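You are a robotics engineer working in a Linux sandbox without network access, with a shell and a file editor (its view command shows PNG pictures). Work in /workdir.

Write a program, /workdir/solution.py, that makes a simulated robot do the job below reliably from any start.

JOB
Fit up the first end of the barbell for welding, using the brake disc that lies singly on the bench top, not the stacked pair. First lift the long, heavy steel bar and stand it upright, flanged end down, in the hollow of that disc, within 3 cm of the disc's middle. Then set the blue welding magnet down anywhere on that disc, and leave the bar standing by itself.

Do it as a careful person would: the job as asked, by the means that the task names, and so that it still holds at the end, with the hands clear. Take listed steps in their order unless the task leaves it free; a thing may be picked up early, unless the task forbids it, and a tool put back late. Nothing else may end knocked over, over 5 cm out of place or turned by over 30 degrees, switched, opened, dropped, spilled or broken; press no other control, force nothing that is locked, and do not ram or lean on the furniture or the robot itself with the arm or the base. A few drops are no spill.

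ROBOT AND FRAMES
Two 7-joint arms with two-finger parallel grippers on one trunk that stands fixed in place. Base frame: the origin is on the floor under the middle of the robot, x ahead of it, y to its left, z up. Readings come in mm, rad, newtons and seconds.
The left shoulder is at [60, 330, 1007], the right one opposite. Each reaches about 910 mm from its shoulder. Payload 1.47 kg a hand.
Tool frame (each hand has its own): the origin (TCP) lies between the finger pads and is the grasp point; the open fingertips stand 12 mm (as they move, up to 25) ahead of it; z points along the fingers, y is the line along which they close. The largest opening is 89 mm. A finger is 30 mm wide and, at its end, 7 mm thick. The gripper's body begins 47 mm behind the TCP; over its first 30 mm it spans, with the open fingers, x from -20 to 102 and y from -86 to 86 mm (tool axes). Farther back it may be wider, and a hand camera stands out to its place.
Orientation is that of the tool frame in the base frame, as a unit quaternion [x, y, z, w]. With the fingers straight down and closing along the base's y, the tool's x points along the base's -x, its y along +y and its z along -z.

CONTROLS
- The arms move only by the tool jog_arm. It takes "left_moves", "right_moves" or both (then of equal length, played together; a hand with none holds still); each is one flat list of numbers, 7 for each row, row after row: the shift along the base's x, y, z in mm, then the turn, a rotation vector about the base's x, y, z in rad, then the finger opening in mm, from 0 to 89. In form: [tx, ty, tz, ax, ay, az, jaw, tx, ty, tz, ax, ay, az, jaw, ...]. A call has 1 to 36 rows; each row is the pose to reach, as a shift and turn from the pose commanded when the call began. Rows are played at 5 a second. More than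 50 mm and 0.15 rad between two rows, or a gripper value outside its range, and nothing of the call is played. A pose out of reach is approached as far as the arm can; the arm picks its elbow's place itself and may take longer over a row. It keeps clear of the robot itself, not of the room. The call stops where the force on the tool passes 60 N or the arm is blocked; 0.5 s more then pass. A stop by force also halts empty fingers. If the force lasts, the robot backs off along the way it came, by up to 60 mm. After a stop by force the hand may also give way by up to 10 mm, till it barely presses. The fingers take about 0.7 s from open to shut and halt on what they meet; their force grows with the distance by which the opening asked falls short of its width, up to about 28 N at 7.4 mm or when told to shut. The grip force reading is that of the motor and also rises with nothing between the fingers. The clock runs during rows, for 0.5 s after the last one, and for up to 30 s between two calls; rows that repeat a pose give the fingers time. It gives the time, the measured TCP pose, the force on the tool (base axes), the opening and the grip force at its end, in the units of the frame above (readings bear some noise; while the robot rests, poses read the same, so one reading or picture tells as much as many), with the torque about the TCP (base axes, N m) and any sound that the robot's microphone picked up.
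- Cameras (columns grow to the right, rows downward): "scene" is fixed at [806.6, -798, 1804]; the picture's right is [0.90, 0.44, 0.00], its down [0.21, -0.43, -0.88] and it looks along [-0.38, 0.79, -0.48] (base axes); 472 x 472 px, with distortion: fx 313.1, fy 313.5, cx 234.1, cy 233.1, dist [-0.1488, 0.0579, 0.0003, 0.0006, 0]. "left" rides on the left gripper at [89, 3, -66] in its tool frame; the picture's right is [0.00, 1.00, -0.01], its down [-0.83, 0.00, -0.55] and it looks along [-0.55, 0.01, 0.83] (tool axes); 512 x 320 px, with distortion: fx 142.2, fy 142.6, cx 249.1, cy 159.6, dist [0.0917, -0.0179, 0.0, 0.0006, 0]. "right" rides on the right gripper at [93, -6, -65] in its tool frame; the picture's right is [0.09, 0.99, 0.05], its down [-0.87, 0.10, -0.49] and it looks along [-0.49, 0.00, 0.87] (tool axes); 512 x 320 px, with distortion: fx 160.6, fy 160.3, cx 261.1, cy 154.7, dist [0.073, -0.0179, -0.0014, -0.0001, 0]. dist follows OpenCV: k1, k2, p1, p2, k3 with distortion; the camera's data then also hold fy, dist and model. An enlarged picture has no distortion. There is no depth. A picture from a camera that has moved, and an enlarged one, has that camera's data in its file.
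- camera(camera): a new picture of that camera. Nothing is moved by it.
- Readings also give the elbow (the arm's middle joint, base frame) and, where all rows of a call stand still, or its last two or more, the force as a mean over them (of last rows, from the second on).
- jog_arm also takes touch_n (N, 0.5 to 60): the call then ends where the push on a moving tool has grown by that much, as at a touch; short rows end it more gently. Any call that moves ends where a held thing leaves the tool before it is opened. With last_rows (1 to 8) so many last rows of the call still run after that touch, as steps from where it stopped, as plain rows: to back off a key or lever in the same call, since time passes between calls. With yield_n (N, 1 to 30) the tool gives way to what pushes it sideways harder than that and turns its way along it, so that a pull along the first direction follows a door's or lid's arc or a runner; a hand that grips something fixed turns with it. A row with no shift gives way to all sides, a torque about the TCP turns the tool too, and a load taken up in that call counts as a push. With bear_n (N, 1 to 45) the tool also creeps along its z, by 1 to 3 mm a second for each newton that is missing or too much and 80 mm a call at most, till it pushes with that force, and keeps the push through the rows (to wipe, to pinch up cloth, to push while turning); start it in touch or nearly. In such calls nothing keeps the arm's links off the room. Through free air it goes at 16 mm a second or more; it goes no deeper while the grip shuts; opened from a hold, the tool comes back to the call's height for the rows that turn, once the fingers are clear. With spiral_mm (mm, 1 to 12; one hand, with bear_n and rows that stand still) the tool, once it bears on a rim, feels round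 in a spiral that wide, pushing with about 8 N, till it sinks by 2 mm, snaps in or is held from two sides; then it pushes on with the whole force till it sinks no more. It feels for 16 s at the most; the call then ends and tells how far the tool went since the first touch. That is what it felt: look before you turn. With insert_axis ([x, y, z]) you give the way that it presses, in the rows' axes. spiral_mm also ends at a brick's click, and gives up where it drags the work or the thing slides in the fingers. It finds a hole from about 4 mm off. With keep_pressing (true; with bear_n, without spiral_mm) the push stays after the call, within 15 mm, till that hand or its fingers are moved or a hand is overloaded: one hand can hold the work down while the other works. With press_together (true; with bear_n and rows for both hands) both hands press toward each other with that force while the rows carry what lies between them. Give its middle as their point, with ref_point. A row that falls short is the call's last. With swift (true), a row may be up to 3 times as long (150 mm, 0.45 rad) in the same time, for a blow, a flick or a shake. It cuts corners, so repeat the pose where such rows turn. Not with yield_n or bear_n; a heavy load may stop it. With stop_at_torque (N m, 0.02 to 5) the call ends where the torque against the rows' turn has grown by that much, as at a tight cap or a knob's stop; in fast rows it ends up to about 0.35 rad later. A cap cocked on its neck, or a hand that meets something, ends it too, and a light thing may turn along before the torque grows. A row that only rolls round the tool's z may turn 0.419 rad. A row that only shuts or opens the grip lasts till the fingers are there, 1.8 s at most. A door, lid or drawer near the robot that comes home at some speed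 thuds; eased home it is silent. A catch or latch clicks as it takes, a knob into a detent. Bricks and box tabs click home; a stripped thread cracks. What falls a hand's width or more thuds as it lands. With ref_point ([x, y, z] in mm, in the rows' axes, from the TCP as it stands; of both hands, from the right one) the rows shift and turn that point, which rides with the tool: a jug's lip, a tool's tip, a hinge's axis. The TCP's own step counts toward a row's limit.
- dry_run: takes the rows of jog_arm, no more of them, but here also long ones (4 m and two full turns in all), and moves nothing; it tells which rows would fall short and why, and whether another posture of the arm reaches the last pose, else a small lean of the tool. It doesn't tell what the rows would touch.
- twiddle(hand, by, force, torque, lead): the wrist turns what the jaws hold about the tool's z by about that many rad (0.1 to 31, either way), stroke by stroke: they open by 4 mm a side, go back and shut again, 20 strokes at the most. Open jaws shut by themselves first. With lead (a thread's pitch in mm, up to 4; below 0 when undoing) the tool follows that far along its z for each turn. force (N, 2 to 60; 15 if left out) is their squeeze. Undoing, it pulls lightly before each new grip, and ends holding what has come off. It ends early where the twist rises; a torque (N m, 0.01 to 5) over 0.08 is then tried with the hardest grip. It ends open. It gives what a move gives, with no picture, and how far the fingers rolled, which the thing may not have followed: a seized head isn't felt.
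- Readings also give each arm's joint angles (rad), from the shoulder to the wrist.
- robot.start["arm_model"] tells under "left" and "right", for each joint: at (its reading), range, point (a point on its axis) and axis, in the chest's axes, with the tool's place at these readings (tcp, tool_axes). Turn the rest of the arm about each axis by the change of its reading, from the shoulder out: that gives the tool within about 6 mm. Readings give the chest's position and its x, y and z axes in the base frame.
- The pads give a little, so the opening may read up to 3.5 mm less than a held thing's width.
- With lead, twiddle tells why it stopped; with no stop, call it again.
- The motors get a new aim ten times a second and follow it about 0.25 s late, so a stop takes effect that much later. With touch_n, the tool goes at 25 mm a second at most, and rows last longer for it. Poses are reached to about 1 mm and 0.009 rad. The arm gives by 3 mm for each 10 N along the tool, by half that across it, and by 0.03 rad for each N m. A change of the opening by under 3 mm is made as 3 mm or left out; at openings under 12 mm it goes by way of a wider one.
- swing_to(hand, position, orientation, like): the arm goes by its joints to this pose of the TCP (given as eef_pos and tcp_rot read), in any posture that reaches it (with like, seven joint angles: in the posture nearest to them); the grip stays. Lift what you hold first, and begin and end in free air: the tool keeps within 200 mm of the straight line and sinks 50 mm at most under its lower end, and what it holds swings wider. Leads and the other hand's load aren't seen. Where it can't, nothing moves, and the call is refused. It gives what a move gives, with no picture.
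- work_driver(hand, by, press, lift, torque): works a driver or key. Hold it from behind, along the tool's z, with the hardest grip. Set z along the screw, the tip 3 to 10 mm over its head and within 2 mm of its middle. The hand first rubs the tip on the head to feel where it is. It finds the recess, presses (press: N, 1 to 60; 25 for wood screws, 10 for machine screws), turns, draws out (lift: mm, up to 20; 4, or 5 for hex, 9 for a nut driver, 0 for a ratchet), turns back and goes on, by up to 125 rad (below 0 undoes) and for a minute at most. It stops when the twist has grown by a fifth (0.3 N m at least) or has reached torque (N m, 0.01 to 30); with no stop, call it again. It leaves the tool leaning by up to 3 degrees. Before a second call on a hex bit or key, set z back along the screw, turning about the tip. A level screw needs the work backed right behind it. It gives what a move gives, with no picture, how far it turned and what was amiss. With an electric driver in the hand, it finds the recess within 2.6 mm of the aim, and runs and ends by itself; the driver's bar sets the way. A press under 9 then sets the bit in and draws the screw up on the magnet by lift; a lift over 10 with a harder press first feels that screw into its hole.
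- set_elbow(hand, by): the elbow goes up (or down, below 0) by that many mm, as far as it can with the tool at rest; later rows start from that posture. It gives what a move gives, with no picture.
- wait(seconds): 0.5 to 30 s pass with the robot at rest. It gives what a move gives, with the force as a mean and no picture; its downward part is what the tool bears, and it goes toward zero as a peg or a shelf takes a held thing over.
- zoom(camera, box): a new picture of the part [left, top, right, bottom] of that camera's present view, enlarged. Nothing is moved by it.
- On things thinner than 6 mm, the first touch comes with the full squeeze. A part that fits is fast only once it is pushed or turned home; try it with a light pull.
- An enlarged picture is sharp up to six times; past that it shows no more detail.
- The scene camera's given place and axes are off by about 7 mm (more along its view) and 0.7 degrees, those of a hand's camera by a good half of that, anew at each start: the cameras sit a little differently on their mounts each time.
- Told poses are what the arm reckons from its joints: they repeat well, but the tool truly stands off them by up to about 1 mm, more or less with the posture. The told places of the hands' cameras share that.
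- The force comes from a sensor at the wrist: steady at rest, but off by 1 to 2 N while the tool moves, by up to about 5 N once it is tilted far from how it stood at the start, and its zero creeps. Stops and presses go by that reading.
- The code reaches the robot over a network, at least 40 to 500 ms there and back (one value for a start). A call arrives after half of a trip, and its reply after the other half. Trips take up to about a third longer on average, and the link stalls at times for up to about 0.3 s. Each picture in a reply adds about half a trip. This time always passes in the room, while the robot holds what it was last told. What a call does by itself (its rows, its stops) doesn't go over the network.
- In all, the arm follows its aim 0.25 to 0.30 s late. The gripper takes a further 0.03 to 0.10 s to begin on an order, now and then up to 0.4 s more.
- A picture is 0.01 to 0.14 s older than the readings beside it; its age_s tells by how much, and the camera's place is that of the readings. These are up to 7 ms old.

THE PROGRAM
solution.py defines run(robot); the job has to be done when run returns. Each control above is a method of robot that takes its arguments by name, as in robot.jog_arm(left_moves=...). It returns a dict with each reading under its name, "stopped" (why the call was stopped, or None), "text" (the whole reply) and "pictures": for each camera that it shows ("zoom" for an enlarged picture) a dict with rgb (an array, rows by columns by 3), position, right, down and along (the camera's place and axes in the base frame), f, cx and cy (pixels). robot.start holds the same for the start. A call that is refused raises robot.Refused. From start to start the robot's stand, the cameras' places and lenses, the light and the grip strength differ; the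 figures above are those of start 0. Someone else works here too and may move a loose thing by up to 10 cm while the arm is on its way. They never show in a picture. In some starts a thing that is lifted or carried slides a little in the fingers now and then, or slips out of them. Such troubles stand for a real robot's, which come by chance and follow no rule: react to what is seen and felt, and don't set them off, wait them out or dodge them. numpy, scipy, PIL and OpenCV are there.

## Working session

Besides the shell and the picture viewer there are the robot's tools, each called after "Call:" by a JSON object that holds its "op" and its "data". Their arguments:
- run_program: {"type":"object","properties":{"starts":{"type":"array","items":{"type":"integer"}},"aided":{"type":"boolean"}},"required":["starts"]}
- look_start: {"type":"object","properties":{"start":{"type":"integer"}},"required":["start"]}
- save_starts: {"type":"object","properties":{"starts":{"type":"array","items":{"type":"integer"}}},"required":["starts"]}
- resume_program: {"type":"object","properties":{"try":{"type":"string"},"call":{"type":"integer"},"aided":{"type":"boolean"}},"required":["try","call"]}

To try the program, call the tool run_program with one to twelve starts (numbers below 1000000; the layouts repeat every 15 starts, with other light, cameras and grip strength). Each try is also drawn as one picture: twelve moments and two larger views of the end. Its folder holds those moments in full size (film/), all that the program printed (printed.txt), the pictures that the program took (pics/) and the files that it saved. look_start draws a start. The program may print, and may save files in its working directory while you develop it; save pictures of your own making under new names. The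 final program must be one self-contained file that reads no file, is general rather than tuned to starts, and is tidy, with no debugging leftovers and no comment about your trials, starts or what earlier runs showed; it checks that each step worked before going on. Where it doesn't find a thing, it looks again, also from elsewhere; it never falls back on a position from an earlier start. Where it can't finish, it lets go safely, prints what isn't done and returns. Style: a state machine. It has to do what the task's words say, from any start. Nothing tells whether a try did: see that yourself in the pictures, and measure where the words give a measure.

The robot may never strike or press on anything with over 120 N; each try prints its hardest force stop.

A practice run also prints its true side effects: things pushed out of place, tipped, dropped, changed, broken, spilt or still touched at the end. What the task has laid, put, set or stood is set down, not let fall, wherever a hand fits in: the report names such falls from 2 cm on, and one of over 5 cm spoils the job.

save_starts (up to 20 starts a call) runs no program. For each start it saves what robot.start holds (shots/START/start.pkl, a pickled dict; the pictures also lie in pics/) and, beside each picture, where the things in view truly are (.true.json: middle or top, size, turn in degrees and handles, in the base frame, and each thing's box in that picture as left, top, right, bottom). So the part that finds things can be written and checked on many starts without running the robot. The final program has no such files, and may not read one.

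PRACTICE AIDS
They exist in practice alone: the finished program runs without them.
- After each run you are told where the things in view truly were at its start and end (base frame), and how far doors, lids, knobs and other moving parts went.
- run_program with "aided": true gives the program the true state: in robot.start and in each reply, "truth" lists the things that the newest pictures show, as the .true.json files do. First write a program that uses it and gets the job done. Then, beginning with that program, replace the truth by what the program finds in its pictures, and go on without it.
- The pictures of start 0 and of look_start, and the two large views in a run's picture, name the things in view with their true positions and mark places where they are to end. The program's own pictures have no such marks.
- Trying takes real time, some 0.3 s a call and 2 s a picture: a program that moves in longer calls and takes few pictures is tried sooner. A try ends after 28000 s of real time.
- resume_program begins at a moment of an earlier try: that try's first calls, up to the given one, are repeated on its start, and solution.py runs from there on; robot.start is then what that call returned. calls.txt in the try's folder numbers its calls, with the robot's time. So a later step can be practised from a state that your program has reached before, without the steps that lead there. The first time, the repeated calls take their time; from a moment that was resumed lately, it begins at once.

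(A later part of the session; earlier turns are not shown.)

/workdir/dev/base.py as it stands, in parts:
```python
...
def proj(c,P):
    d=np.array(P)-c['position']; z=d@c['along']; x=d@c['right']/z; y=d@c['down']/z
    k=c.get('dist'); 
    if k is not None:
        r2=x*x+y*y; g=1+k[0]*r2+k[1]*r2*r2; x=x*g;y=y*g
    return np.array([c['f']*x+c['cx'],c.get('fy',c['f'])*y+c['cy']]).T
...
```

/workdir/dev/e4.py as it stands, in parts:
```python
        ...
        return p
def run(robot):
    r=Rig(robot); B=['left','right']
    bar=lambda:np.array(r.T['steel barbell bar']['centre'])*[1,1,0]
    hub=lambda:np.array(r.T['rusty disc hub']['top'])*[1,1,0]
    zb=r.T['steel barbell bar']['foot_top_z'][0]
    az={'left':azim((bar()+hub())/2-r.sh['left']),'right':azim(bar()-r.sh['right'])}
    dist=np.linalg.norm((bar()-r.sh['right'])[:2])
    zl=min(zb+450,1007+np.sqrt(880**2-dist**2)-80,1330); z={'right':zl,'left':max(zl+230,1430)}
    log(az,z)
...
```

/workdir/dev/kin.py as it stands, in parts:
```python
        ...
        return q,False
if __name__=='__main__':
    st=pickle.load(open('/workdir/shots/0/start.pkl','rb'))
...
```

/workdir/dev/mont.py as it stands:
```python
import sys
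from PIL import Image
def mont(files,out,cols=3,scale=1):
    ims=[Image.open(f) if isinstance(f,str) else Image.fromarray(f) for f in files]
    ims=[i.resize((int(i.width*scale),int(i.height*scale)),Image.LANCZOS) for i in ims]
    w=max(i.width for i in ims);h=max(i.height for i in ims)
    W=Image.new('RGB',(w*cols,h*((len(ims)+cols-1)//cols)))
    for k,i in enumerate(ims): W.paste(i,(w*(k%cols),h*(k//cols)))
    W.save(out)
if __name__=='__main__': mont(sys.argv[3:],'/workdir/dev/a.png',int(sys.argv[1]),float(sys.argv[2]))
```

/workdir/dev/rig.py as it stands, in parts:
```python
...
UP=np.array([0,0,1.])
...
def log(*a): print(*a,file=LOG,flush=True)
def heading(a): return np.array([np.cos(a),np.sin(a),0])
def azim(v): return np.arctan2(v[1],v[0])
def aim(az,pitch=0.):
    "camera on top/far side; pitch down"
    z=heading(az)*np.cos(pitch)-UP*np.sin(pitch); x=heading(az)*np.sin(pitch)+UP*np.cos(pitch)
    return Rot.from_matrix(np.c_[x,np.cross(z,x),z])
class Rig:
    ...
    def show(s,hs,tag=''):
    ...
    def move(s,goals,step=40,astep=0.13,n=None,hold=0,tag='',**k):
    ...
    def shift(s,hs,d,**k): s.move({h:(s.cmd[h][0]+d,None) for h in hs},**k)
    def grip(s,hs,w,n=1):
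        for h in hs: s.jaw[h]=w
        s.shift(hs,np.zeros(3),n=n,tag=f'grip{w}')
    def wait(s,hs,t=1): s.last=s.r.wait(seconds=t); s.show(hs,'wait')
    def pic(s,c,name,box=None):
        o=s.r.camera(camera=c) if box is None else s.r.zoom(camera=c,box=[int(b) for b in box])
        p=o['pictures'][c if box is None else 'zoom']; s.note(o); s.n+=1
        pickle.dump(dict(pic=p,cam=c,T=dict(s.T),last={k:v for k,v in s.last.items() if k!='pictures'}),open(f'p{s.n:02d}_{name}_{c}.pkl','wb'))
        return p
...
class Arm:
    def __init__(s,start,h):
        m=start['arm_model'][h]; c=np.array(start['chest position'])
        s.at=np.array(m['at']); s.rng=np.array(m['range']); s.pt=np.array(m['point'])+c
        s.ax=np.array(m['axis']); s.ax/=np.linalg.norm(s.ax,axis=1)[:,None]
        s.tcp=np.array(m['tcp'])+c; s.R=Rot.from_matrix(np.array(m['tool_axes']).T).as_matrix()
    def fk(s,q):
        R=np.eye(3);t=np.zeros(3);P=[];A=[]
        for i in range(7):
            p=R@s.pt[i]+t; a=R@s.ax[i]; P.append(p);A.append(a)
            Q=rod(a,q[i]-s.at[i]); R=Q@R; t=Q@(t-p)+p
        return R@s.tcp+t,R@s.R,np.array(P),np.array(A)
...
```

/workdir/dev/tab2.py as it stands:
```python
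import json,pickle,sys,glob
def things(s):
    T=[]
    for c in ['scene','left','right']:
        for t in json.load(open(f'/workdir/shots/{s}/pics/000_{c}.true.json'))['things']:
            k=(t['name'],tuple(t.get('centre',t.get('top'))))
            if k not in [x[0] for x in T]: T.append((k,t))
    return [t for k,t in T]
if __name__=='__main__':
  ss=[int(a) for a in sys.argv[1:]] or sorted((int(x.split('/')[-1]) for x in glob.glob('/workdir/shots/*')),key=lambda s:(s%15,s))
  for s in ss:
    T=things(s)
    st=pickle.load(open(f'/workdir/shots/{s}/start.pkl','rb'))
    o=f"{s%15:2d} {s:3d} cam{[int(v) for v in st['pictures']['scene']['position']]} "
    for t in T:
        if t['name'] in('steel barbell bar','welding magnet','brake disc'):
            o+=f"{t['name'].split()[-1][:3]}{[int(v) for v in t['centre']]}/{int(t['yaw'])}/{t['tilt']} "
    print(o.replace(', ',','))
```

View /workdir/dev/a.png

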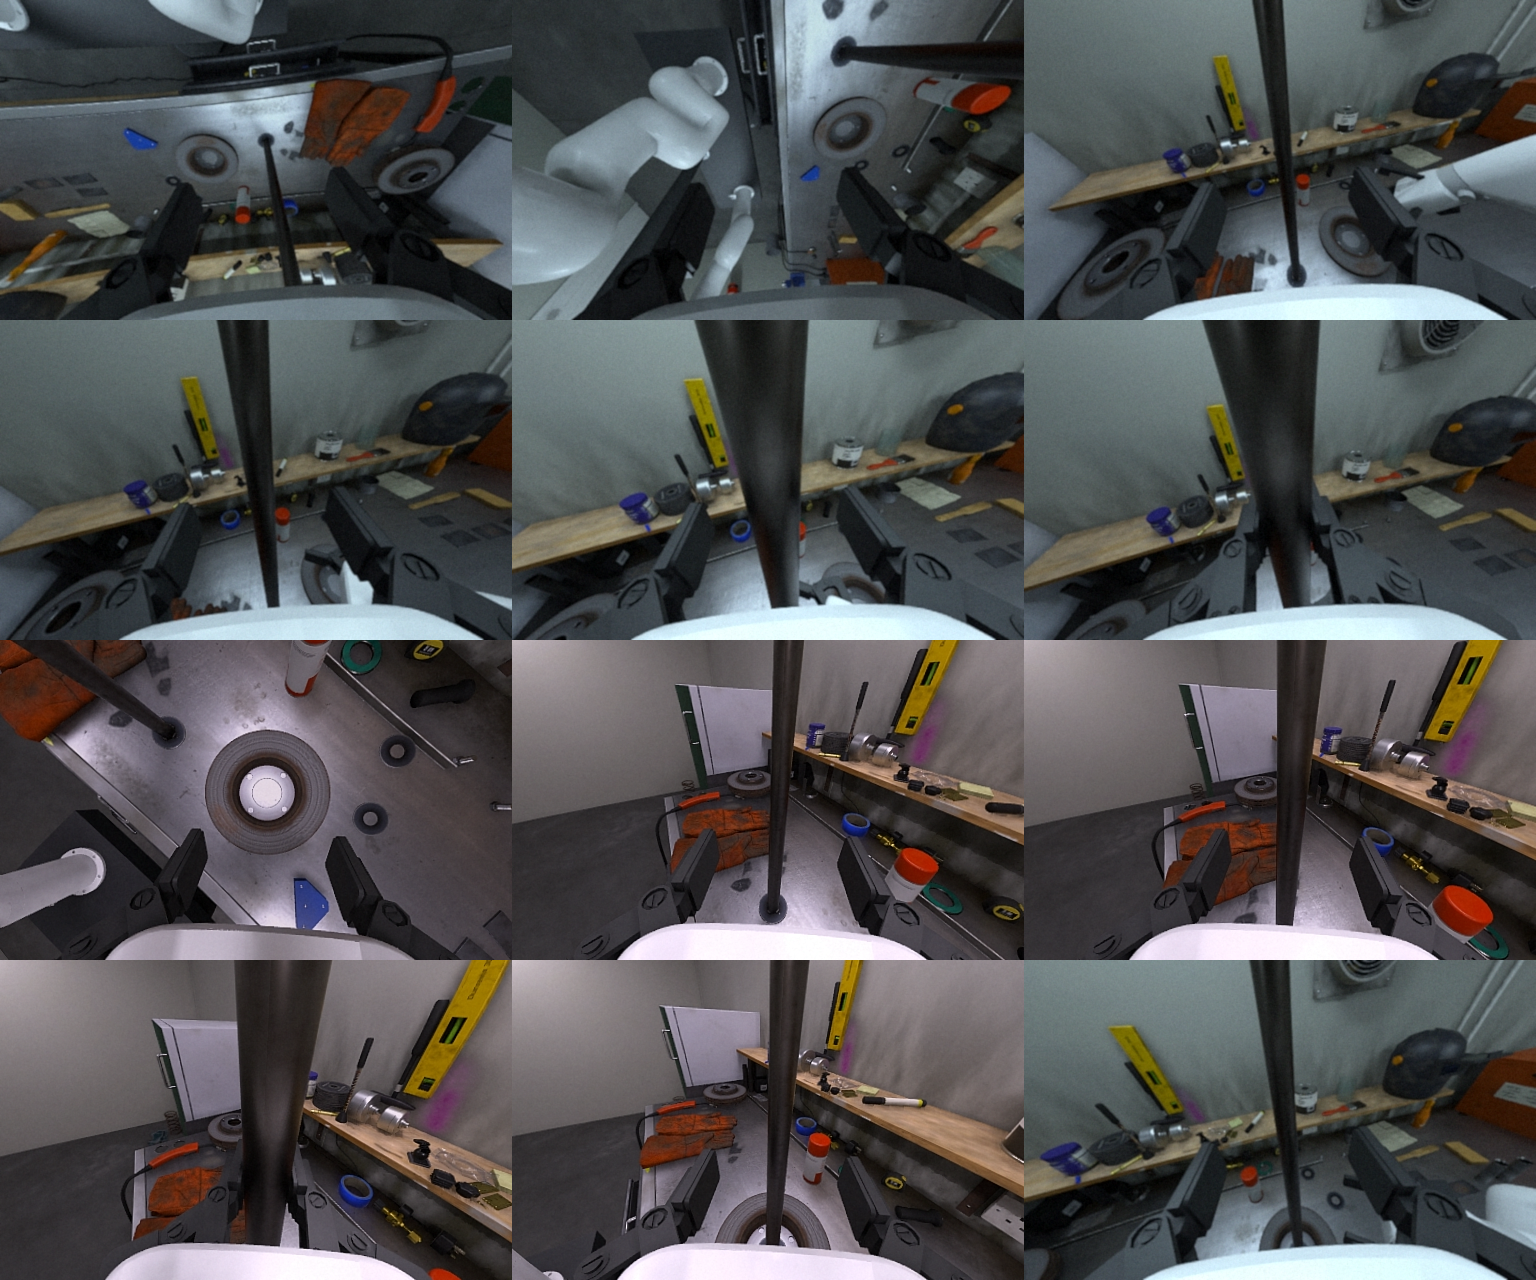

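```bash
cd /workdir && python3 - <<'E'
s=open('dev/e4.py').read()
k=open('dev/kin.py').read(); k=k[k.index('def rod'):k.index("if __name__")]
s=s[:s.index('def run(robot)')]+k
open('dev/rig.py','w').write(s)
E
cat > dev/e5.py <<'E'
def run(robot):
    r=Rig(robot); A=['left','right']
    bar=lambda:np.array(r.T['steel barbell bar']['centre'])*[1,1,0]
    hub=lambda:np.array(r.T['rusty disc hub']['top'])*[1,1,0]
    zb=r.T['steel barbell bar']['foot_top_z'][0]
    az={'left':azim((bar()+hub())/2-r.sh['left']),'right':azim(bar()-r.sh['right'])}
    dist=np.linalg.norm((bar()-r.sh['right'])[:2])
    B=A if dist<860 else ['left']
    if dist<860:
        zl=min(zb+450,1007+np.sqrt(880**2-dist**2)-80,1330); z={'right':zl,'left':max(zl+230,1430)}
    else: z={'left':1600}
    r.move({h:(r.sh[h]*[1,1,0]+heading(azim(r.cmd[h][0]-r.sh[h]))*200+UP*1350,None) for h in A},tag='retract')
    for h in A: r.pic(h,'retract')
    o=robot.dry_run(left_moves=[0,0,100,0,-1.5,0,89, 0,0,340,0,-2,0,89, 0,0,380,0,-2,0,89, 0,0,420,0,-2,0,89]); log({k:v for k,v in o.items() if k!='truth'})
    m=robot.start['arm_model']
    sg={h:np.sign(m[h]['axis'][6][2]*m[h]['at'][6]) for h in A}
    r.move({h:(r.sh[h]*[1,1,0]+heading(0)*200+UP*1350,aim(sg[h]*1.4,np.pi/2)) for h in A},tag='yaw90')
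    for h in A: r.pic(h,'yaw90')
    a=azim(hub()-r.sh['right']); dd=min(np.linalg.norm((hub()-r.sh['right'])[:2])-60,740)
    r.move({'left':(bar()-heading(az['left'])*160+UP*z['left'],aim(az['left'])),'right':(r.sh['right']*[1,1,0]+heading(a)*dd+UP*(zb+280),aim(a,1.0 if dd<700 else 0.5))},tag='look')
    for h in A: r.pic(h,'look')
    if 'right' in B:
        r.move({'right':(bar()-heading(az['right'])*160+UP*z['right'],aim(az['right']))},tag='standoff')
        r.pic('right','standoff')
    r.move({h:(bar()-heading(az[h])*70+UP*z[h],None) for h in B},tag='pre')
    for h in B: r.pic(h,'pre')
    r.move({h:(bar()+UP*z[h],None) for h in B},step=15,tag='in')
    for h in B: r.pic(h,'in')
    r.grip(B,40); r.grip(B,0); r.wait(B)
    r.shift(B,UP*20,step=4,tag='lift',hold=3)
    r.shift(B,UP*55,step=8,tag='lift',hold=3)
    for h in ['right','scene']: r.pic(h,'lifted')
    d=hub()-bar()+[0,12,0]
    for i in range(3): r.shift(B,d/3,step=8,tag='carry',hold=3)
    for h in ['right','scene']: r.pic(h,'over')
    for i in range(3): r.wait(B,0.5)
    r.shift(B,-UP*50,step=5,tag='down',touch_n=6)
    if not r.last['stopped']: r.shift(B,-UP*30,step=1.5,tag='down',touch_n=5)
    r.shift(B,-UP*2,step=1,hold=3,tag='unload')
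    r.grip(B,40); r.wait(B,1); r.wait(B,1)
    r.grip(B,89); r.wait(B,1)
    for h in B: r.pic(h,'open')
    r.move({h:(r.cmd[h][0]-heading(az[h])*110,None) for h in B},step=15,tag='out')
    if 'right' in B:
        r.move({'right':(hub()-heading(a)*170+UP*(zb+280),aim(a,0.5))},tag='inspect')
    for h in A+['scene']: r.pic(h,'out')
    r.move({h:(r.sh[h]*[1,1,0]+[280,0,1400],aim(0,0.4)) for h in A},tag='park')
    for h in A:
        arm=Arm(robot.start,h); q0=np.array(r.last[h+'_joint angles']); q1=np.array([0,-0.4,0,1.2,0,2.4,0])
        n=int(np.ceil(abs(q1-q0).max()/1.0))
        for i in range(1,n+1):
            q=q0+(q1-q0)*i/n; p,R,_,_=arm.fk(q)
            try:
                r.last=robot.swing_to(hand=h,position=list(map(float,p)),orientation=list(map(float,Rot.from_matrix(R).as_quat())),like=list(map(float,q)))
                r.cmd[h]=(p,Rot.from_matrix(R)); r.show([h],'swing '+str(q))
            except robot.Refused as e: log('refused',e)
E
cat dev/rig.py dev/e5.py > solution.py
```

```text
(no output)
```

Call:
{"op": "run_program", "data": {"starts": [12,14,29,28,16,5], "aided": true}}

```text
start 12: the program ran to its end; ended at 63 s after 48 calls; force stops 0; side effects: bar tipped; bar is still touched; picture: runs/010_start12/film.png
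truly, at the start (base frame, mm): steel barbell bar middle [585.0, 540.0, 1516.0], turned -84.0 degrees; rusty disc hub top [669.0, 276.0, 972.0], turned -96.0 degrees; welding magnet middle [560.0, 30.0, 972.0], turned -84.0 degrees; brake disc middle [669.0, 276.0, 989.0], turned -84.0 degrees
truly, at the end (base frame, mm): steel barbell bar middle [625.0, 326.0, 1109.0], turned -79.0 degrees; rusty disc hub top [669.0, 276.0, 972.0], turned -96.0 degrees; welding magnet middle [560.0, 30.0, 972.0], turned -84.0 degrees; brake disc middle [669.0, 276.0, 989.0], turned -84.0 degrees
truly, parts that move: top drawer slides from 0 (shut) to 408 (open) mm: 0 at the start, 0 to 0 on the way, 0 at the end; second drawer slides from 0 (shut) to 408 (open) mm: 37.1 at the start, 37.1 to 37.1 on the way, 37.1 at the end

start 14: the program ran to its end; ended at 63 s after 46 calls; force stops 0; side effects: bar tipped; hammer tipped; wire brush tipped; hammer was pushed out of place; wire brush was pushed out of place; stub was pushed out of place; picture: runs/010_start14/film.png
truly, at the start (base frame, mm): steel barbell bar middle [250.0, 739.0, 1566.0], turned -39.0 degrees; rusty disc hub top [495.0, 615.0, 1006.0], turned -51.0 degrees; welding magnet middle [593.0, 366.0, 1006.0], turned -39.0 degrees; brake disc middle [495.0, 615.0, 1024.0], turned -39.0 degrees
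truly, at the end (base frame, mm): steel barbell bar middle [717.0, 577.0, 1062.0], turned -105.0 degrees; rusty disc hub top [495.0, 615.0, 1006.0], turned -51.0 degrees; welding magnet middle [593.0, 366.0, 1006.0], turned -39.0 degrees; brake disc middle [495.0, 615.0, 1024.0], turned -39.0 degrees

start 29: the program ran to its end; ended at 65 s after 46 calls; force stops 0; side effects: bar tipped; hammer tipped; helmet tipped; degreaser tipped; bar on the floor; helmet was pushed out of place; picture: runs/010_start29/film.png
truly, at the start (base frame, mm): steel barbell bar middle [250.0, 739.0, 1566.0], turned -39.0 degrees; rusty disc hub top [495.0, 615.0, 1006.0], turned -51.0 degrees; welding magnet middle [593.0, 366.0, 1006.0], turned -39.0 degrees; brake disc middle [495.0, 615.0, 1024.0], turned -39.0 degrees
truly, at the end (base frame, mm): steel barbell bar middle [256.0, 27.0, 398.0], turned -135.0 degrees; rusty disc hub top [495.0, 614.0, 1006.0], turned -51.0 degrees; welding magnet middle [593.0, 366.0, 1006.0], turned -39.0 degrees; brake disc middle [495.0, 614.0, 1024.0], turned -39.0 degrees

start 28: the program ran to its end; ended at 73 s after 53 calls; force stops 0; side effects: none; picture: runs/010_start28/film.png
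truly, at the start (base frame, mm): steel barbell bar middle [473.0, 220.0, 1213.0], turned -92.0 degrees; rusty disc hub top [513.0, -14.0, 778.0], turned -104.0 degrees; welding magnet middle [390.0, -210.0, 779.0], turned -92.0 degrees; brake disc middle [513.0, -14.0, 792.0], turned -92.0 degrees
truly, at the end (base frame, mm): steel barbell bar middle [509.0, -1.0, 1219.0], turned -92.0 degrees; rusty disc hub top [513.0, -14.0, 778.0], turned -104.0 degrees; welding magnet middle [390.0, -210.0, 779.0], turned -92.0 degrees; brake disc middle [513.0, -14.0, 792.0], turned -92.0 degrees
truly, parts that move: front hinge leaf turns from 0 (shut) to 180 (open) degrees: -0 at the start, -0 to -0 on the way, -0 at the end; back hinge leaf turns from 0 (shut) to 180 (open) degrees: -0 at the start, -0 to -0 on the way, -0 at the end; thumb screw turns from 0 (shut) to 720 (open) degrees: 0 at the start, 0 to 0 on the way, 0 at the end

start 16: the program ran to its end; ended at 82 s after 55 calls; force stops 0; side effects: none; picture: runs/010_start16/film.png
truly, at the start (base frame, mm): steel barbell bar middle [475.0, 323.0, 1395.0], turned -94.0 degrees; rusty disc hub top [513.0, 53.0, 899.0], turned -106.0 degrees; welding magnet middle [366.0, -167.0, 900.0], turned -94.0 degrees; brake disc middle [513.0, 53.0, 916.0], turned -94.0 degrees; welding gauntlet middle [446.0, 559.0, 908.0]; steel practice plate middle [526.0, -488.0, 895.0], turned -109.0 degrees; spare wire spool middle [661.0, 319.0, 945.0], turned -125.0 degrees
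truly, at the end (base frame, mm): steel barbell bar middle [514.0, 64.0, 1402.0], turned -96.0 degrees; welding magnet middle [366.0, -167.0, 900.0], turned -94.0 degrees; brake disc middle [513.0, 53.0, 916.0], turned -94.0 degrees
truly, parts that move: front hinge leaf turns from 0 (shut) to 180 (open) degrees: -0 at the start, -0 to -0 on the way, -0 at the end

start 5: the program ran to its end; ended at 63 s after 54 calls; force stops 0; side effects: bar tipped; bar on the floor; bar was dropped, not set down; picture: runs/010_start5/film.png
truly, at the start (base frame, mm): steel barbell bar middle [580.0, 164.0, 1520.0], turned -90.0 degrees; rusty disc hub top [636.0, -103.0, 975.0], turned -102.0 degrees; welding magnet middle [505.0, -334.0, 976.0], turned -90.0 degrees; brake disc middle [636.0, -103.0, 993.0], turned -90.0 degrees; welding gauntlet middle [534.0, 398.0, 983.0]; welding gauntlet middle [586.0, 550.0, 983.0]; lid middle [725.0, -421.0, 1100.0], turned 64.0 degrees; spanner middle [455.0, 309.0, 823.0], turned 6.0 degrees; spanner middle [455.0, 368.0, 823.0], turned 3.0 degrees; cross screwdriver middle [466.0, 225.0, 835.0], turned -2.0 degrees; top drawer middle [469.0, 182.0, 843.0], slid to 62.6 (shut 0.0, open 403.0); flat screwdriver middle [466.0, 161.0, 837.0], turned 3.0 degrees
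truly, at the end (base frame, mm): steel barbell bar middle [-37.0, 722.0, 35.0], turned -157.0 degrees; rusty disc hub top [637.0, -104.0, 975.0], turned -102.0 degrees; welding magnet middle [505.0, -334.0, 976.0], turned -90.0 degrees; brake disc middle [637.0, -104.0, 993.0], turned -90.0 degrees
truly, parts that move: top drawer slides from 0 (shut) to 403 (open) mm: 62.6 at the start, 62.6 to 62.6 on the way, 62.6 at the end; front hinge leaf turns from 0 (shut) to 180 (open) degrees: -0 at the start, -0 to -0 on the way, -0 at the end; thumb screw turns from 0 (shut) to 720 (open) degrees: 0 at the start, 0 to 0 on the way, 0 at the end; back hinge leaf turns from 0 (shut) to 180 (open) degrees: -0 at the start, -0 to -0 on the way, -0 at the end
```

```bash
cd /workdir; cat > dev/lg.sh <<'E'
#!/bin/bash
# compact log: dir from to
sed -n "/^$2/,/^$3/p" $1/log.txt | sed 's/ |q .*//; s/the force on the tool changed by.*/touch/; s/ \[\]$//; s/ |e [^|]*|/ |/' | tr -d "'{}" | awk '/^ /{printf "%s",$0;next}{printf "\n%s",$0}' | cut -c1-${4:-260}; echo
E
chmod +x dev/lg.sh; grep -m1 "'text'" runs/010_start28/log.txt | cut -c1-700; for s in 5 12 14 29; do echo == $s; dev/lg.sh runs/010_start$s grip0 grip89; done; grep -A1 -E "^(swing|refused|park)" runs/010_start28/log.txt | sed 's/|e.*|q/q/' | cut -c1-250
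```

```text
{'stopped': None, 'text': 'every row is in reach', 'every row is in reach': '', 'pictures': {}}
== 5

grip0 19.4    l 580 163 1560 |F -1.0 0.6 -0.1 |T -0.02 -0.26 -0.18 |w 30.8   r 580 164 1330 |F -0.6 -1.6 2.4 |T -0.29 0.33 0.03 |w 30.8
wait 21.0    l 580 163 1560 |F -0.7 0.3 0.0 |T 0.01 -0.37 -0.14 |w 30.8   r 580 164 1330 |F -0.6 -1.0 2.4 |T -0.20 0.20 0.01 |w 30.8
lift 23.2 bar: ([583 163 1531] 978 1)   l 583 162 1571 |F -1.5 2.4 -21.6 |T 0.02 0.00 -0.22 |w 30.8   r 581 163 1352 |F 0.7 -2.5 5.0 |T -0.03 0.38 0.12 |w 30.8
lift 25.8 bar: ([583 164 1591] 1038 1)   l 584 164 1632 |F -2.8 1.7 -20.5 |T -0.08 0.26 -0.29 |w 30.8   r 581 164 1405 |F 1.9 -1.7 3.6 |T -0.07 0.46 0.18 |w 30.8
carry 29.1 bar: ([599 83 1589] 1036 1) [left hand out of reach, approached as far as the arm can: row 11 (row 11: the arm is stretched; short by 7.0 mm and 0.0 rad)]   l 600 83 1631 |F -2.2 -1.9 -18.9 |T -0.51 0.19 -0.14 |w 30.8   r 597 80 1404 |F 1.2 1.5 2.1 
carry 30.5 bar: ([598 75 1587] 1034 2) [left hand out of reach, approached as far as the arm can: row 2 (row 2: the arm is stretched; short by 9.0 mm and 0.0 rad)]   l 598 76 1630 |F -0.3 -3.9 -14.4 |T -0.63 0.33 -0.16 |w 31.2   r 599 68 1402 |F -0.6 4.1 -2.3 
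carry 31.6 bar: ([599 66 1585] 1031 4) [left hand out of reach, approached as far as the arm can: row 2 (row 2: the arm is stretched; short by 9.0 mm and 0.0 rad)]   l 599 68 1629 |F 0.7 -5.0 -12.1 |T -0.70 0.32 -0.13 |w 31.6   r 602 54 1400 |F -1.3 4.8 -4.5 |
wait 32.8    l 599 68 1629 |F 0.5 -4.7 -12.3 |T -0.69 0.30 -0.16 |w 31.6   r 601 55 1400 |F -1.4 4.9 -4.2 |T -0.98 -0.34 0.02 |w 31.6
wait 33.9    l 599 68 1629 |F 0.6 -4.8 -12.3 |T -0.68 0.32 -0.16 |w 31.6   r 601 55 1400 |F -1.3 4.9 -4.4 |T -0.99 -0.36 0.03 |w 31.6
wait 34.9    l 599 68 1629 |F 0.6 -4.7 -12.2 |T -0.75 0.30 -0.14 |w 31.6   r 601 55 1400 |F -1.2 5.0 -4.4 |T -0.93 -0.32 0.00 |w 31.6
down 36.6 bar: ([599 65 1569] 1015 4) ["stopped in row 6 (left hand): touch   l 599 68 1614 |F -2.0 0.2 -13.5 |T -0.62 0.26 -0.29 |w 30.8   r 601 54 1384 |F 1.4 -1.3 3.0 |T -0.71 0.13 0.05 |w 30.8
unload 38.3 bar: ([598 66 1569] 1015 4)   l 598 68 1614 |F -1.1 0.7 -8.3 |T -0.69 0.13 0.00 |w 31.2   r 600 54 1384 |F -0.9 -2.2 5.1 |T -0.70 0.16 -0.21 |w 30.8
grip40 39.8 bar: ([591 75 1568] 1014 5)   l 597 69 1615 |F 0.5 2.3 0.7 |T 0.08 -0.03 -0.25 |w 40.0   r 597 56 1383 |F -2.7 -0.4 1.7 |T -0.26 0.17 0.14 |w 40.0
wait 41.4 bar: ([591 74 1568] 1014 5)   l 597 68 1614 |F 0.3 2.1 0.0 |T 0.06 -0.03 -0.23 |w 39.6   r 598 56 1384 |F -2.5 -0.1 1.8 |T -0.27 0.19 0.12 |w 40.0
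wait 42.9 bar: ([592 74 1568] 1014 5)   l 597 68 1614 |F 0.3 2.1 -0.1 |T 0.06 -0.03 -0.23 |w 39.6   r 598 56 1383 |F -2.5 -0.2 1.7 |T -0.27 0.18 0.13 |w 40.0
grip89 44.1 bar: ([586 102 1565] 1011 8)

== 12

grip0 15.3    l 585 540 1600 |F -1.4 -0.3 -0.4 |T -0.11 0.02 0.09 |w 31.6
wait 16.8    l 585 540 1600 |F -1.4 -0.1 -0.4 |T 0.07 -0.03 0.09 |w 31.6
lift 19.0 bar: ([582 539 1517] 964 0)   l 584 539 1622 |F -1.1 -1.1 2.1 |T -0.05 -0.14 0.08 |w 31.6
lift 20.4 bar: ([590 541 1538] 985 1) [left hand out of reach, approached as far as the arm can: row 4 (row 4: the arm is stretched; short by 9.0 mm and 0.0 rad)]   l 590 542 1643 |F -0.4 0.0 -18.7 |T 0.13 -0.08 -0.01 |w 31.6
carry 24.2 bar: ([611 455 1532] 979 2)   l 616 456 1637 |F -0.1 -0.6 -19.6 |T -0.04 0.32 0.09 |w 31.6
carry 27.5 bar: ([632 385 1532] 977 5) [left hand out of reach, approached as far as the arm can: row 12 (row 12: the arm is stretched; short by 8.0 mm and 0.0 rad)]   l 640 379 1637 |F -0.5 1.3 -18.9 |T 0.99 0.14 0.03 |w 32.5
carry 28.7 bar: ([633 370 1529] 975 6) [left hand out of reach, approached as far as the arm can: row 3 (row 3: joint 1 at its end (1 is at the shoulder); short by 8.0 mm and 0.0 rad)]   l 645 364 1635 |F -0.8 1.0 -19.0 |T 0.73 0.11 0.00 |w 32.8
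wait 30.0 bar: ([628 366 1529] 977 8)   l 644 364 1635 |F -1.0 1.0 -19.1 |T 0.53 0.12 -0.06 |w 32.0
wait 31.0    l 644 364 1635 |F -1.0 0.6 -19.1 |T 0.54 0.13 0.00 |w 32.0
wait 32.1    l 644 364 1635 |F -1.1 0.8 -19.1 |T 0.54 0.12 -0.03 |w 32.0
down 33.7 bar: ([624 365 1516] 964 9) ["stopped in row 5 (left hand): touch   l 643 366 1621 |F 0.0 -0.3 -14.2 |T 0.60 0.00 0.03 |w 31.6
unload 35.3 bar: ([622 364 1516] 964 9)   l 640 365 1622 |F 0.4 0.6 -7.7 |T 0.81 0.06 0.07 |w 31.6
grip40 38.7 bar: ([625 344 1110] 808 62) [heard: thud]   l 642 365 1622 |F 0.4 -0.9 -1.0 |T 0.01 -0.13 0.15 |w 40.0
wait 40.3    l 642 365 1621 |F 0.1 -0.8 -0.5 |T 0.01 -0.06 0.13 |w 40.0
wait 41.8    l 642 365 1621 |F 0.1 -0.8 -0.7 |T 0.01 -0.08 0.13 |w 40.0
grip89 43.0 

== 14

grip0 16.1    l 250 739 1600 |F 0.4 -1.0 -3.8 |T 0.38 -0.44 0.07 |w 31.3
wait 17.7    l 250 739 1600 |F 0.6 -0.5 -3.6 |T 0.21 -0.41 0.04 |w 31.3
lift 20.6 bar: ([250 739 1582] 1015 1)   l 250 739 1620 |F 0.6 -0.9 -23.1 |T 0.40 -0.48 0.14 |w 31.3
lift 24.1 bar: ([246 733 1577] 1010 0)   l 250 738 1674 |F 0.3 -0.4 -22.7 |T 0.46 -0.36 0.05 |w 30.7
carry 27.9 bar: ([319 702 1567] 998 6)   l 333 701 1676 |F 0.2 -0.1 -1.4 |T 1.01 0.29 0.12 |w 32.9
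carry 31.5 bar: ([395 670 1564] 997 10)   l 417 668 1673 |F 0.3 -0.1 -14.2 |T 0.96 0.09 0.07 |w 35.3
carry 33.6 bar: ([437 651 1560] 997 13) [left hand out of reach, approached as far as the arm can: row 8 (row 8: the arm is stretched; short by 10.0 mm and 0.0 rad)]   l 464 648 1671 |F 0.7 -0.3 -14.6 |T 0.98 0.25 0.07 |w 37.2
wait 34.9 bar: ([437 651 1561] 997 12)   l 464 648 1672 |F 0.7 -0.3 -13.7 |T 1.01 0.22 0.09 |w 37.5
wait 36.0    l 463 648 1672 |F 1.2 -0.2 -9.8 |T 1.03 0.23 0.07 |w 37.5
wait 37.0    l 463 648 1672 |F 1.2 -0.2 -8.3 |T 1.01 0.26 0.03 |w 37.5
down 38.1 bar: ([434 653 1561] 997 12) ["stopped in row 3 (left hand): touch   l 460 651 1672 |F 1.2 -0.5 -11.5 |T 1.07 0.21 0.11 |w 37.5
unload 39.7 bar: ([434 652 1561] 997 12)   l 460 650 1672 |F 1.6 -0.2 -7.4 |T 1.06 0.16 0.02 |w 37.5
grip40 42.2 bar: ([439 656 1561] 996 13)   l 462 651 1673 |F 3.2 -1.3 -4.1 |T 0.46 -0.47 0.10 |w 40.3
wait 43.7 bar: ([441 658 1561] 996 13)   l 461 651 1672 |F 3.4 -1.1 -4.7 |T 0.44 -0.43 0.10 |w 40.3
wait 45.3 bar: ([443 660 1560] 996 13)   l 461 651 1672 |F 3.6 -1.1 -4.7 |T 0.45 -0.44 0.10 |w 40.3
grip89 46.6 bar: ([646 633 1276] 987 65)

== 29

grip0 18.1    l 249 740 1600 |F -1.6 0.5 0.3 |T -0.04 0.01 -0.01 |w 31.6
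wait 19.7 bar: ([251 739 1566] 999 0)   l 250 739 1600 |F -1.7 0.1 0.5 |T -0.04 0.05 0.01 |w 31.6
lift 22.0 bar: ([252 741 1584] 1016 1)   l 250 741 1618 |F -0.2 -1.7 -18.1 |T 0.49 -0.51 0.17 |w 31.3
lift 25.1 bar: ([254 736 1638] 1070 2)   l 254 738 1672 |F -0.2 -1.3 -18.9 |T -0.28 0.35 0.01 |w 31.3
carry 29.0 bar: ([332 700 1634] 1065 4)   l 333 703 1671 |F -0.7 -0.8 -21.6 |T -0.48 0.74 -0.06 |w 31.3
carry 32.7 bar: ([414 663 1637] 1068 2)   l 415 664 1674 |F 0.4 -0.4 -18.9 |T 0.39 -0.33 0.08 |w 31.3
carry 35.3 bar: ([466 640 1638] 1071 1) [left hand out of reach, approached as far as the arm can: row 9 (row 9: the arm is stretched; short by 8.0 mm and 0.0 rad)]   l 467 642 1675 |F 0.0 -0.5 -18.5 |T 0.07 -0.28 0.05 |w 31.3
wait 36.6 bar: ([466 640 1637] 1069 1)   l 466 641 1674 |F -0.7 -0.5 -18.8 |T -0.06 0.07 0.00 |w 31.3
wait 37.7 bar: ([465 639 1638] 1070 1)   l 466 641 1675 |F -0.4 -0.3 -18.3 |T 0.10 -0.21 0.04 |w 31.3
wait 38.8 bar: ([465 640 1636] 1068 1)   l 466 642 1673 |F -0.5 -0.3 -19.0 |T -0.02 -0.01 0.02 |w 31.3
down 40.7 bar: ([468 636 1617] 1049 1) ["stopped in row 6 (left hand): touch   l 468 638 1655 |F -0.6 -0.8 -16.5 |T -0.13 0.05 0.04 |w 31.3
unload 42.3 bar: ([467 636 1617] 1049 1)   l 468 637 1655 |F -0.3 -1.0 -8.5 |T -0.10 0.09 0.01 |w 31.3
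grip40 44.8 bar: ([476 636 1616] 1048 2)   l 470 636 1657 |F 0.6 -1.7 1.8 |T -0.02 -0.01 0.00 |w 40.5
wait 46.4 bar: ([476 637 1616] 1048 2)   l 470 638 1655 |F 0.8 -1.4 1.9 |T -0.03 -0.01 0.02 |w 40.5
wait 48.0    l 470 638 1655 |F 0.8 -1.4 1.7 |T -0.03 0.00 0.02 |w 40.5
grip89 49.3 bar: ([489 619 1614] 1045 4)

park 65.8 {} []
   l 340 331 1400 q -0.4 -1.1 0.1 2.1 0.5 1.0 -0.3 |el -157 232 1185
--
swing [-0.2  -0.75  0.04  1.67  0.23  1.69 -0.17] 67.5 {} []
   l 316 308 1358 q -0.2 -0.8 0.0 1.7 0.2 1.7 -0.2 |el -99 298 1257
swing [ 0.  -0.4  0.   1.2  0.   2.4  0. ] 69.2 {} []
   l 247 330 1340 q 0.0 -0.4 -0.0 1.2 0.0 2.4 -0.0 |el -7 330 1297
swing [ 0.26 -0.75 -0.05  1.65 -0.28  1.72  0.2 ] 71.0 {} []
   r 313 -357 1357 q 0.2 -0.8 -0.0 1.7 -0.3 1.7 0.2 |el -97 -371 1256
swing [ 0.  -0.4  0.   1.2  0.   2.4  0. ] 72.6 {} []
   r 247 -329 1341 q 0.0 -0.4 0.0 1.2 -0.0 2.4 0.0 |el -6 -330 1297
```

```bash
cd /workdir && python3 - <<'E'
import pickle,numpy as np,cv2,sys
sys.path.insert(0,'dev')
from base import proj
from mont import mont
def rect(c,o,half,n,yaw=0):
    g=np.linspace(-half,half,n); X,Y=np.meshgrid(g,-g); cs,sn=np.cos(yaw),np.sin(yaw)
    P=np.stack([o[0]+cs*X-sn*Y,o[1]+sn*X+cs*Y,X*0+o[2]],-1).reshape(-1,3)
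    u=proj(c,P).reshape(n,n,2).astype(np.float32)
    return cv2.remap(c['rgb'],u[...,0],u[...,1],cv2.INTER_CUBIC)
c=pickle.load(open('runs/005_start0/p02_right.pkl','rb'))['pictures']['zoom']
a=rect(c,[531,-211,861],70,561,np.radians(-84+45))
f=a.astype(float); m=((f[...,2]-f[...,0])/(f.sum(-1)+20)>0.17).astype(np.uint8)
k=max(cv2.findContours(m,cv2.RETR_EXTERNAL,cv2.CHAIN_APPROX_NONE)[0],key=len)
p=cv2.approxPolyDP(cv2.convexHull(k),5,True)[:,0]; print((p-280)/4*[1,-1]); M=cv2.moments(k); print((M['m10']/M['m00']-280)/4,-(M['m01']/M['m00']-280)/4,M['m00']/16)
c=pickle.load(open('runs/005_start0/p04_right.pkl','rb'))['pictures']['zoom']
b=rect(c,[625,3,891],140,561); d=rect(c,[625,3,854],140,561)
for r in (118.5,68): cv2.circle(b,(280,280),int(r*2),(0,255,0),1)
for r in (32,59): cv2.circle(d,(280,280),int(r*2),(0,255,0),1)
mont([a,b,d],'dev/a.png')
E
```

```text
[[ 19.25  54.25]
 [ 61.    13.75]
 [ 61.5   -2.75]
 [ 20.25 -44.75]
 [ -5.75 -44.75]
 [ -7.   -38.  ]
 [ -5.    52.25]
 [ -1.5   54.25]]
21.386370710035834 4.661911705454614 4886.34375
```

View /workdir/dev/a.png

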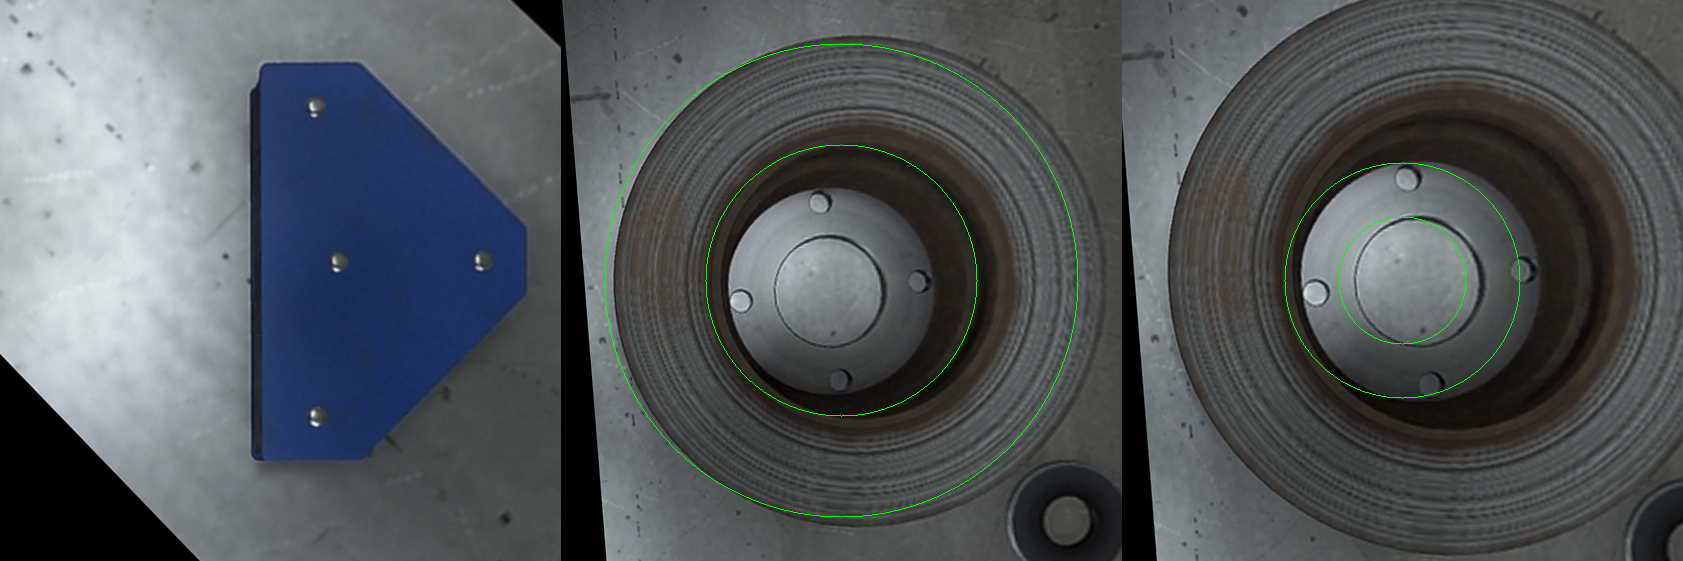

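```bash
mkdir -p /workdir/dev/src && cd /workdir/dev/src && cat > 10_geometry.py <<'E'
import itertools

import cv2
import numpy as np
from scipy import ndimage, optimize, signal
from scipy.spatial.transform import Rotation

HANDS = ("left", "right")
UP = np.array([0.0, 0.0, 1.0])
DOWNWARD = np.pi / 2        # pitch of a tool whose fingers point straight down
OPEN = 89.0                 # widest finger opening


# ------------------------------------------------------------------ geometry

def heading(angle):
    """Level unit vector(s) at that angle from the base's x axis."""
    return np.stack([np.cos(angle), np.sin(angle), np.zeros_like(angle)], axis=-1)


def bearing(vector):
    return np.arctan2(vector[1], vector[0])


def span(vector):
    """Length of the level part of the vector(s)."""
    return np.hypot(vector[..., 0], vector[..., 1])


def at_height(point, z):
    return np.array([point[0], point[1], z], float)


def wrap(angle):
    return (angle + np.pi) % (2 * np.pi) - np.pi


def turn(vector):
    return Rotation.from_rotvec(vector).as_matrix()


def turn_between(start, end):
    return Rotation.from_matrix(end @ start.T).as_rotvec()


def tool_axes(yaw, pitch):
    """Tool axes with the fingers toward yaw, dipped by pitch, and the camera on top."""
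    z = heading(yaw) * np.cos(pitch) - UP * np.sin(pitch)
    x = heading(yaw) * np.sin(pitch) + UP * np.cos(pitch)
    return np.column_stack([x, np.cross(z, x), z])


def level_grid(centre, half, step):
    """Square of points around centre at its height, indexed [x, y]."""
    ticks = np.arange(-round(half / step), round(half / step) + 1) * step
    x, y = np.meshgrid(ticks, ticks, indexing="ij")
    return centre + np.stack([x, y, np.zeros_like(x)], axis=-1)


class Arm:
    """Kinematics and rough shape of one arm."""

    # Balls (x, y, z, radius) in the tool frame that cover the hand and the wrist.
    HAND = np.array([[0, 45, -5, 22], [0, -45, -5, 22], [0, 55, -55, 35], [0, -55, -55, 35],
                     [85, 0, -72, 32], [0, 0, -105, 55], [0, 0, -170, 48], [0, 0, -245, 52]], float)

    def __init__(self, model, chest):
        self.zero = np.array(model["at"])
        self.limits = np.array(model["range"])
        self.points = np.array(model["point"]) + chest
        self.axes = np.array(model["axis"])
        self.axes /= np.linalg.norm(self.axes, axis=1, keepdims=True)
        self.tcp = np.array(model["tcp"]) + chest
        self.tool = Rotation.from_matrix(np.array(model["tool_axes"]).T).as_matrix()
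        self.shoulder = self.points[0]

    def forward(self, joints):
        """TCP, tool axes, joint points and joint axes in that posture."""
        rot, shift, points, axes = np.eye(3), np.zeros(3), [], []
        turns = turn(self.axes * (joints - self.zero)[:, None])
        for point, axis, own in zip(self.points, self.axes, turns):
            points.append(rot @ point + shift)
            axes.append(rot @ axis)
            rot = rot @ own
            shift = points[-1] - rot @ point
        return rot @ self.tcp + shift, rot @ self.tool, np.array(points), np.array(axes)

    def balls(self, joints):
        """Balls (x, y, z, radius) that cover the hand, then the rest of the arm."""
        tcp, axes, points, _ = self.forward(joints)
        links = np.vstack([np.linspace(points[4], points[3], 7), np.linspace(points[2], points[0], 5),
                           np.linspace(points[0], points[0] - 240 * UP, 4)])
        return np.vstack([np.column_stack([tcp + self.HAND[:, :3] @ axes.T, self.HAND[:, 3]]),
                          np.column_stack([links, np.full(len(links), 62.0)])])
E
cat > 20_view.py <<'E'


# ------------------------------------------------------------------ pictures

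class View:
    """One picture, with its camera model and a mask of what the robot itself hides."""

    def __init__(self, camera, picture, mounts):
        self.camera, self.mounts = camera, mounts
        self.told_origin = np.array(picture["position"], float)
        self.told_axes = np.column_stack([picture["right"], picture["down"], picture["along"]])
        self.focal = np.array([picture["f"], picture.get("fy", picture["f"])])
        self.centre = np.array([picture["cx"], picture["cy"]])
        dist = picture.get("dist")
        self.dist = np.zeros(5) if dist is None else np.array(dist, float)
        rgb = cv2.GaussianBlur(np.asarray(picture["rgb"], np.float32), (0, 0), 0.6)
        self.grey = rgb.mean(axis=2)
        self.shade = np.log(self.grey + 12)
        red, green, blue = np.moveaxis((rgb + 4) / np.median((rgb + 4) / (self.grey[..., None] + 4), axis=(0, 1)), 2, 0)
        self.blue = blue - np.maximum(red, 0.5 * (red + green))
        self.blueness = self.blue / (blue + 20)
        self.hidden = np.zeros(self.grey.shape, np.float32)

        radii = np.linspace(0, 2.6, 261)
        bent = radii * self._bulge(radii ** 2)
        self.widest = radii[np.argmax(bent)]
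        self.unbend = bent[radii <= self.widest], radii[radii <= self.widest]

    def _bulge(self, r2):
        return 1 + r2 * (self.dist[0] + r2 * (self.dist[1] + r2 * self.dist[4]))

    def pose(self):
        """Origin and axes of the camera, with the estimated error of its mount taken out."""
        error = self.mounts[self.camera]
        return self.told_origin + self.told_axes @ error[:3], self.told_axes @ turn(error[3:])

    @property
    def origin(self):
        return self.pose()[0]

    def local(self, points):
        origin, axes = self.pose()
        return (points - origin) @ axes

    def pixel_size(self, point):
        """Millimetres that one pixel covers at that point."""
        return max(self.local(point)[2], 0.5 * np.linalg.norm(point - self.origin)) / self.focal[0]

    def project(self, points):
        """Pixels of the points; far off the picture for those that the lens cannot show."""
        local = self.local(points)
        depth = np.maximum(local[..., 2], 1e-3)
        x, y = np.clip(local[..., 0] / depth, -9, 9), np.clip(local[..., 1] / depth, -9, 9)
        r2, (p1, p2) = x * x + y * y, self.dist[2:4]
        bulge = self._bulge(r2)
        bent = np.stack([x * bulge + 2 * p1 * x * y + p2 * (r2 + 2 * x * x),
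                         y * bulge + 2 * p2 * x * y + p1 * (r2 + 2 * y * y)], axis=-1)
        return np.where((r2 < self.widest ** 2)[..., None], bent * self.focal + self.centre, -1e4)

    def rays(self, pixels):
        """Unit directions in the base frame through the pixels."""
        bent = (pixels - self.centre) / self.focal
        radius = np.linalg.norm(bent, axis=-1, keepdims=True) + 1e-9
        local = np.concatenate([bent * np.interp(radius, *self.unbend) / radius, np.ones_like(radius)], axis=-1)
        return (local / np.linalg.norm(local, axis=-1, keepdims=True)) @ self.pose()[1].T

    def sample(self, channel, points):
        """Values of a channel where the points show; NaN where they do not."""
        where = self.project(points).reshape(-1, 2).T[::-1]
        values = ndimage.map_coordinates(channel + self.hidden, where, order=1, cval=np.nan)
        return values.reshape(points.shape[:-1])

    def shows(self, points):
        return np.isfinite(self.sample(self.grey, points))

    def mask_robot(self, balls, own_hand=None):
        """Hide the robot's balls, and the gripper (tcp, axes, opening) that carries this camera."""
        rows, columns = self.grey.shape
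        v, u = np.mgrid[1.5:rows:4, 1.5:columns:4]
        rays = self.rays(np.stack([u, v], axis=-1))
        offsets = balls[:, :3] - self.origin
        along = rays @ offsets.T
        hit = ((along > 0) & ((offsets ** 2).sum(axis=1) - along ** 2 < balls[:, 3] ** 2)).any(axis=-1)
        if own_hand:
            tcp, axes, opening = own_hand
            eye, local, gap = (self.origin - tcp) @ axes, rays @ axes + 1e-9, opening / 2
            boxes = [[[-40, -58, -200], [40, 58, -72]]]
            for side in (1, -1):
                boxes += [[[-18, side * (gap - 4), -45], [18, side * (gap + 14), 28 - 0.28 * gap]],
                          [[-20, side * (gap - 6), -110], [20, side * (gap + 44), -32]]]
            for box in np.array(boxes):
                first, second = (box[0] - eye) / local, (box[1] - eye) / local
                enter, leave = np.minimum(first, second).max(axis=-1), np.maximum(first, second).min(axis=-1)
                hit |= (leave > enter) & (leave > 0)
        hit = cv2.resize(hit.astype(np.float32), (columns, rows))
        self.hidden = np.where(hit > 0.3, np.nan, 0).astype(np.float32)


def make_view(camera, picture, mounts, arms, readings):
    view = View(camera, picture, mounts)
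    balls, own_hand = [], None
    for hand, arm in arms.items():
        cover = arm.balls(np.array(readings[hand + "_joint angles"]))
        if hand == camera:
            cover = cover[len(Arm.HAND):]
            own_hand = (np.array(readings[hand + "_eef_pos"]),
                        Rotation.from_quat(readings[hand + "_tcp_rot"]).as_matrix(), readings[hand + "_width"])
        balls.append(cover)
    view.mask_robot(np.vstack(balls), own_hand)
    return view
E
cd /workdir; cat > dev/lib.py <<'E'
import glob,pickle,sys,json,time
sys.path.insert(0,'/workdir/dev')
for _f in sorted(glob.glob('/workdir/dev/src/*.py')): exec(compile(open(_f).read(),_f,'exec'))
from mont import mont
from tab2 import things
np.set_printoptions(precision=1,suppress=True,linewidth=200)
ALL=sorted((int(x.split('/')[-1]) for x in glob.glob('/workdir/shots/*')),key=lambda s:(s%15,s))
def start(s): return pickle.load(open(f'/workdir/shots/{s}/start.pkl','rb'))
def arms_of(st): return {h:Arm(st['arm_model'][h],np.array(st['chest position'])) for h in HANDS}
def zero_mounts(): return {c:np.zeros(6) for c in('left','right','scene')}
def start_views(s,mounts):
    st=start(s); A=arms_of(st)
    return [make_view(c,p,mounts,A,st) for c,p in st['pictures'].items()]
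def run_views(d,mounts):
    s=int(d.rstrip('/').split('start')[-1]); A=arms_of(start(s if s in ALL else 0)); out=[]
    for f in sorted(glob.glob(d+'/p[0-9]*.pkl')):
        o=pickle.load(open(f,'rb')); v=make_view(o['cam'],o['pic'],mounts,A,o['last']); v.name=f.split('/')[-1][:-4].split('_',1)[1]; v.T=o.get('T'); v.rgb=o['pic']['rgb']; v.last=o['last']; out.append(v)
    return out
def truth(s):
    T={}
    ts=things(s); hub=[t for t in ts if t['name']=='rusty disc hub'][0]
    for t in ts:
        if t['name']=='brake disc' and np.hypot(*(np.array(t['centre'])-hub['top'])[:2])>50: continue
        T[t['name']]=t
    return conv(T)
def conv(T):
    m=T['welding magnet']; d=T['brake disc']; b=T['steel barbell bar']; W=m['size'][0]*0.754; y=np.radians(m['yaw']+45)
    return dict(magnet=np.r_[at_height(m['centre']+heading(y)*0.31*W,m['foot_top_z'][1]),y,W],disc=np.r_[d['centre'][:2],d['centre'][2]+d['size'][2]/2,d['size'][0]/2],bar=np.r_[b['centre'][:2],b['foot_top_z']])
E
python3 - <<'E'
import sys; sys.path.insert(0,'/workdir/dev')
from lib import *
print({(c,p['model'],p['rgb'].shape) for s in ALL for c,p in start(s)['pictures'].items()})
print(sorted(round(p['f']) for s in ALL for c,p in start(s)['pictures'].items() if c!='scene')[::8])
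ims=[]
for d,names in (('runs/009_start11',['yaw90_left','look_left','held_right']),('runs/010_start16',['look_right','lifted_left','over_scene'])):
  for v in run_views(d,zero_mounts()):
    if v.name in names:
        im=v.rgb.copy(); cs=cv2.findContours(np.isnan(v.hidden).astype(np.uint8),cv2.RETR_LIST,cv2.CHAIN_APPROX_NONE)[0]; cv2.drawContours(im,cs,-1,(0,255,0),1); ims.append(im)
mont(ims,'dev/a.png',3,0.8)
E
```

```text
{('left', 'radial', (320, 512, 3)), ('right', 'radial', (320, 512, 3)), ('scene', 'radial', (472, 472, 3))}
[121, 138, 145, 151, 153, 161, 169, 173, 178, 187]
```

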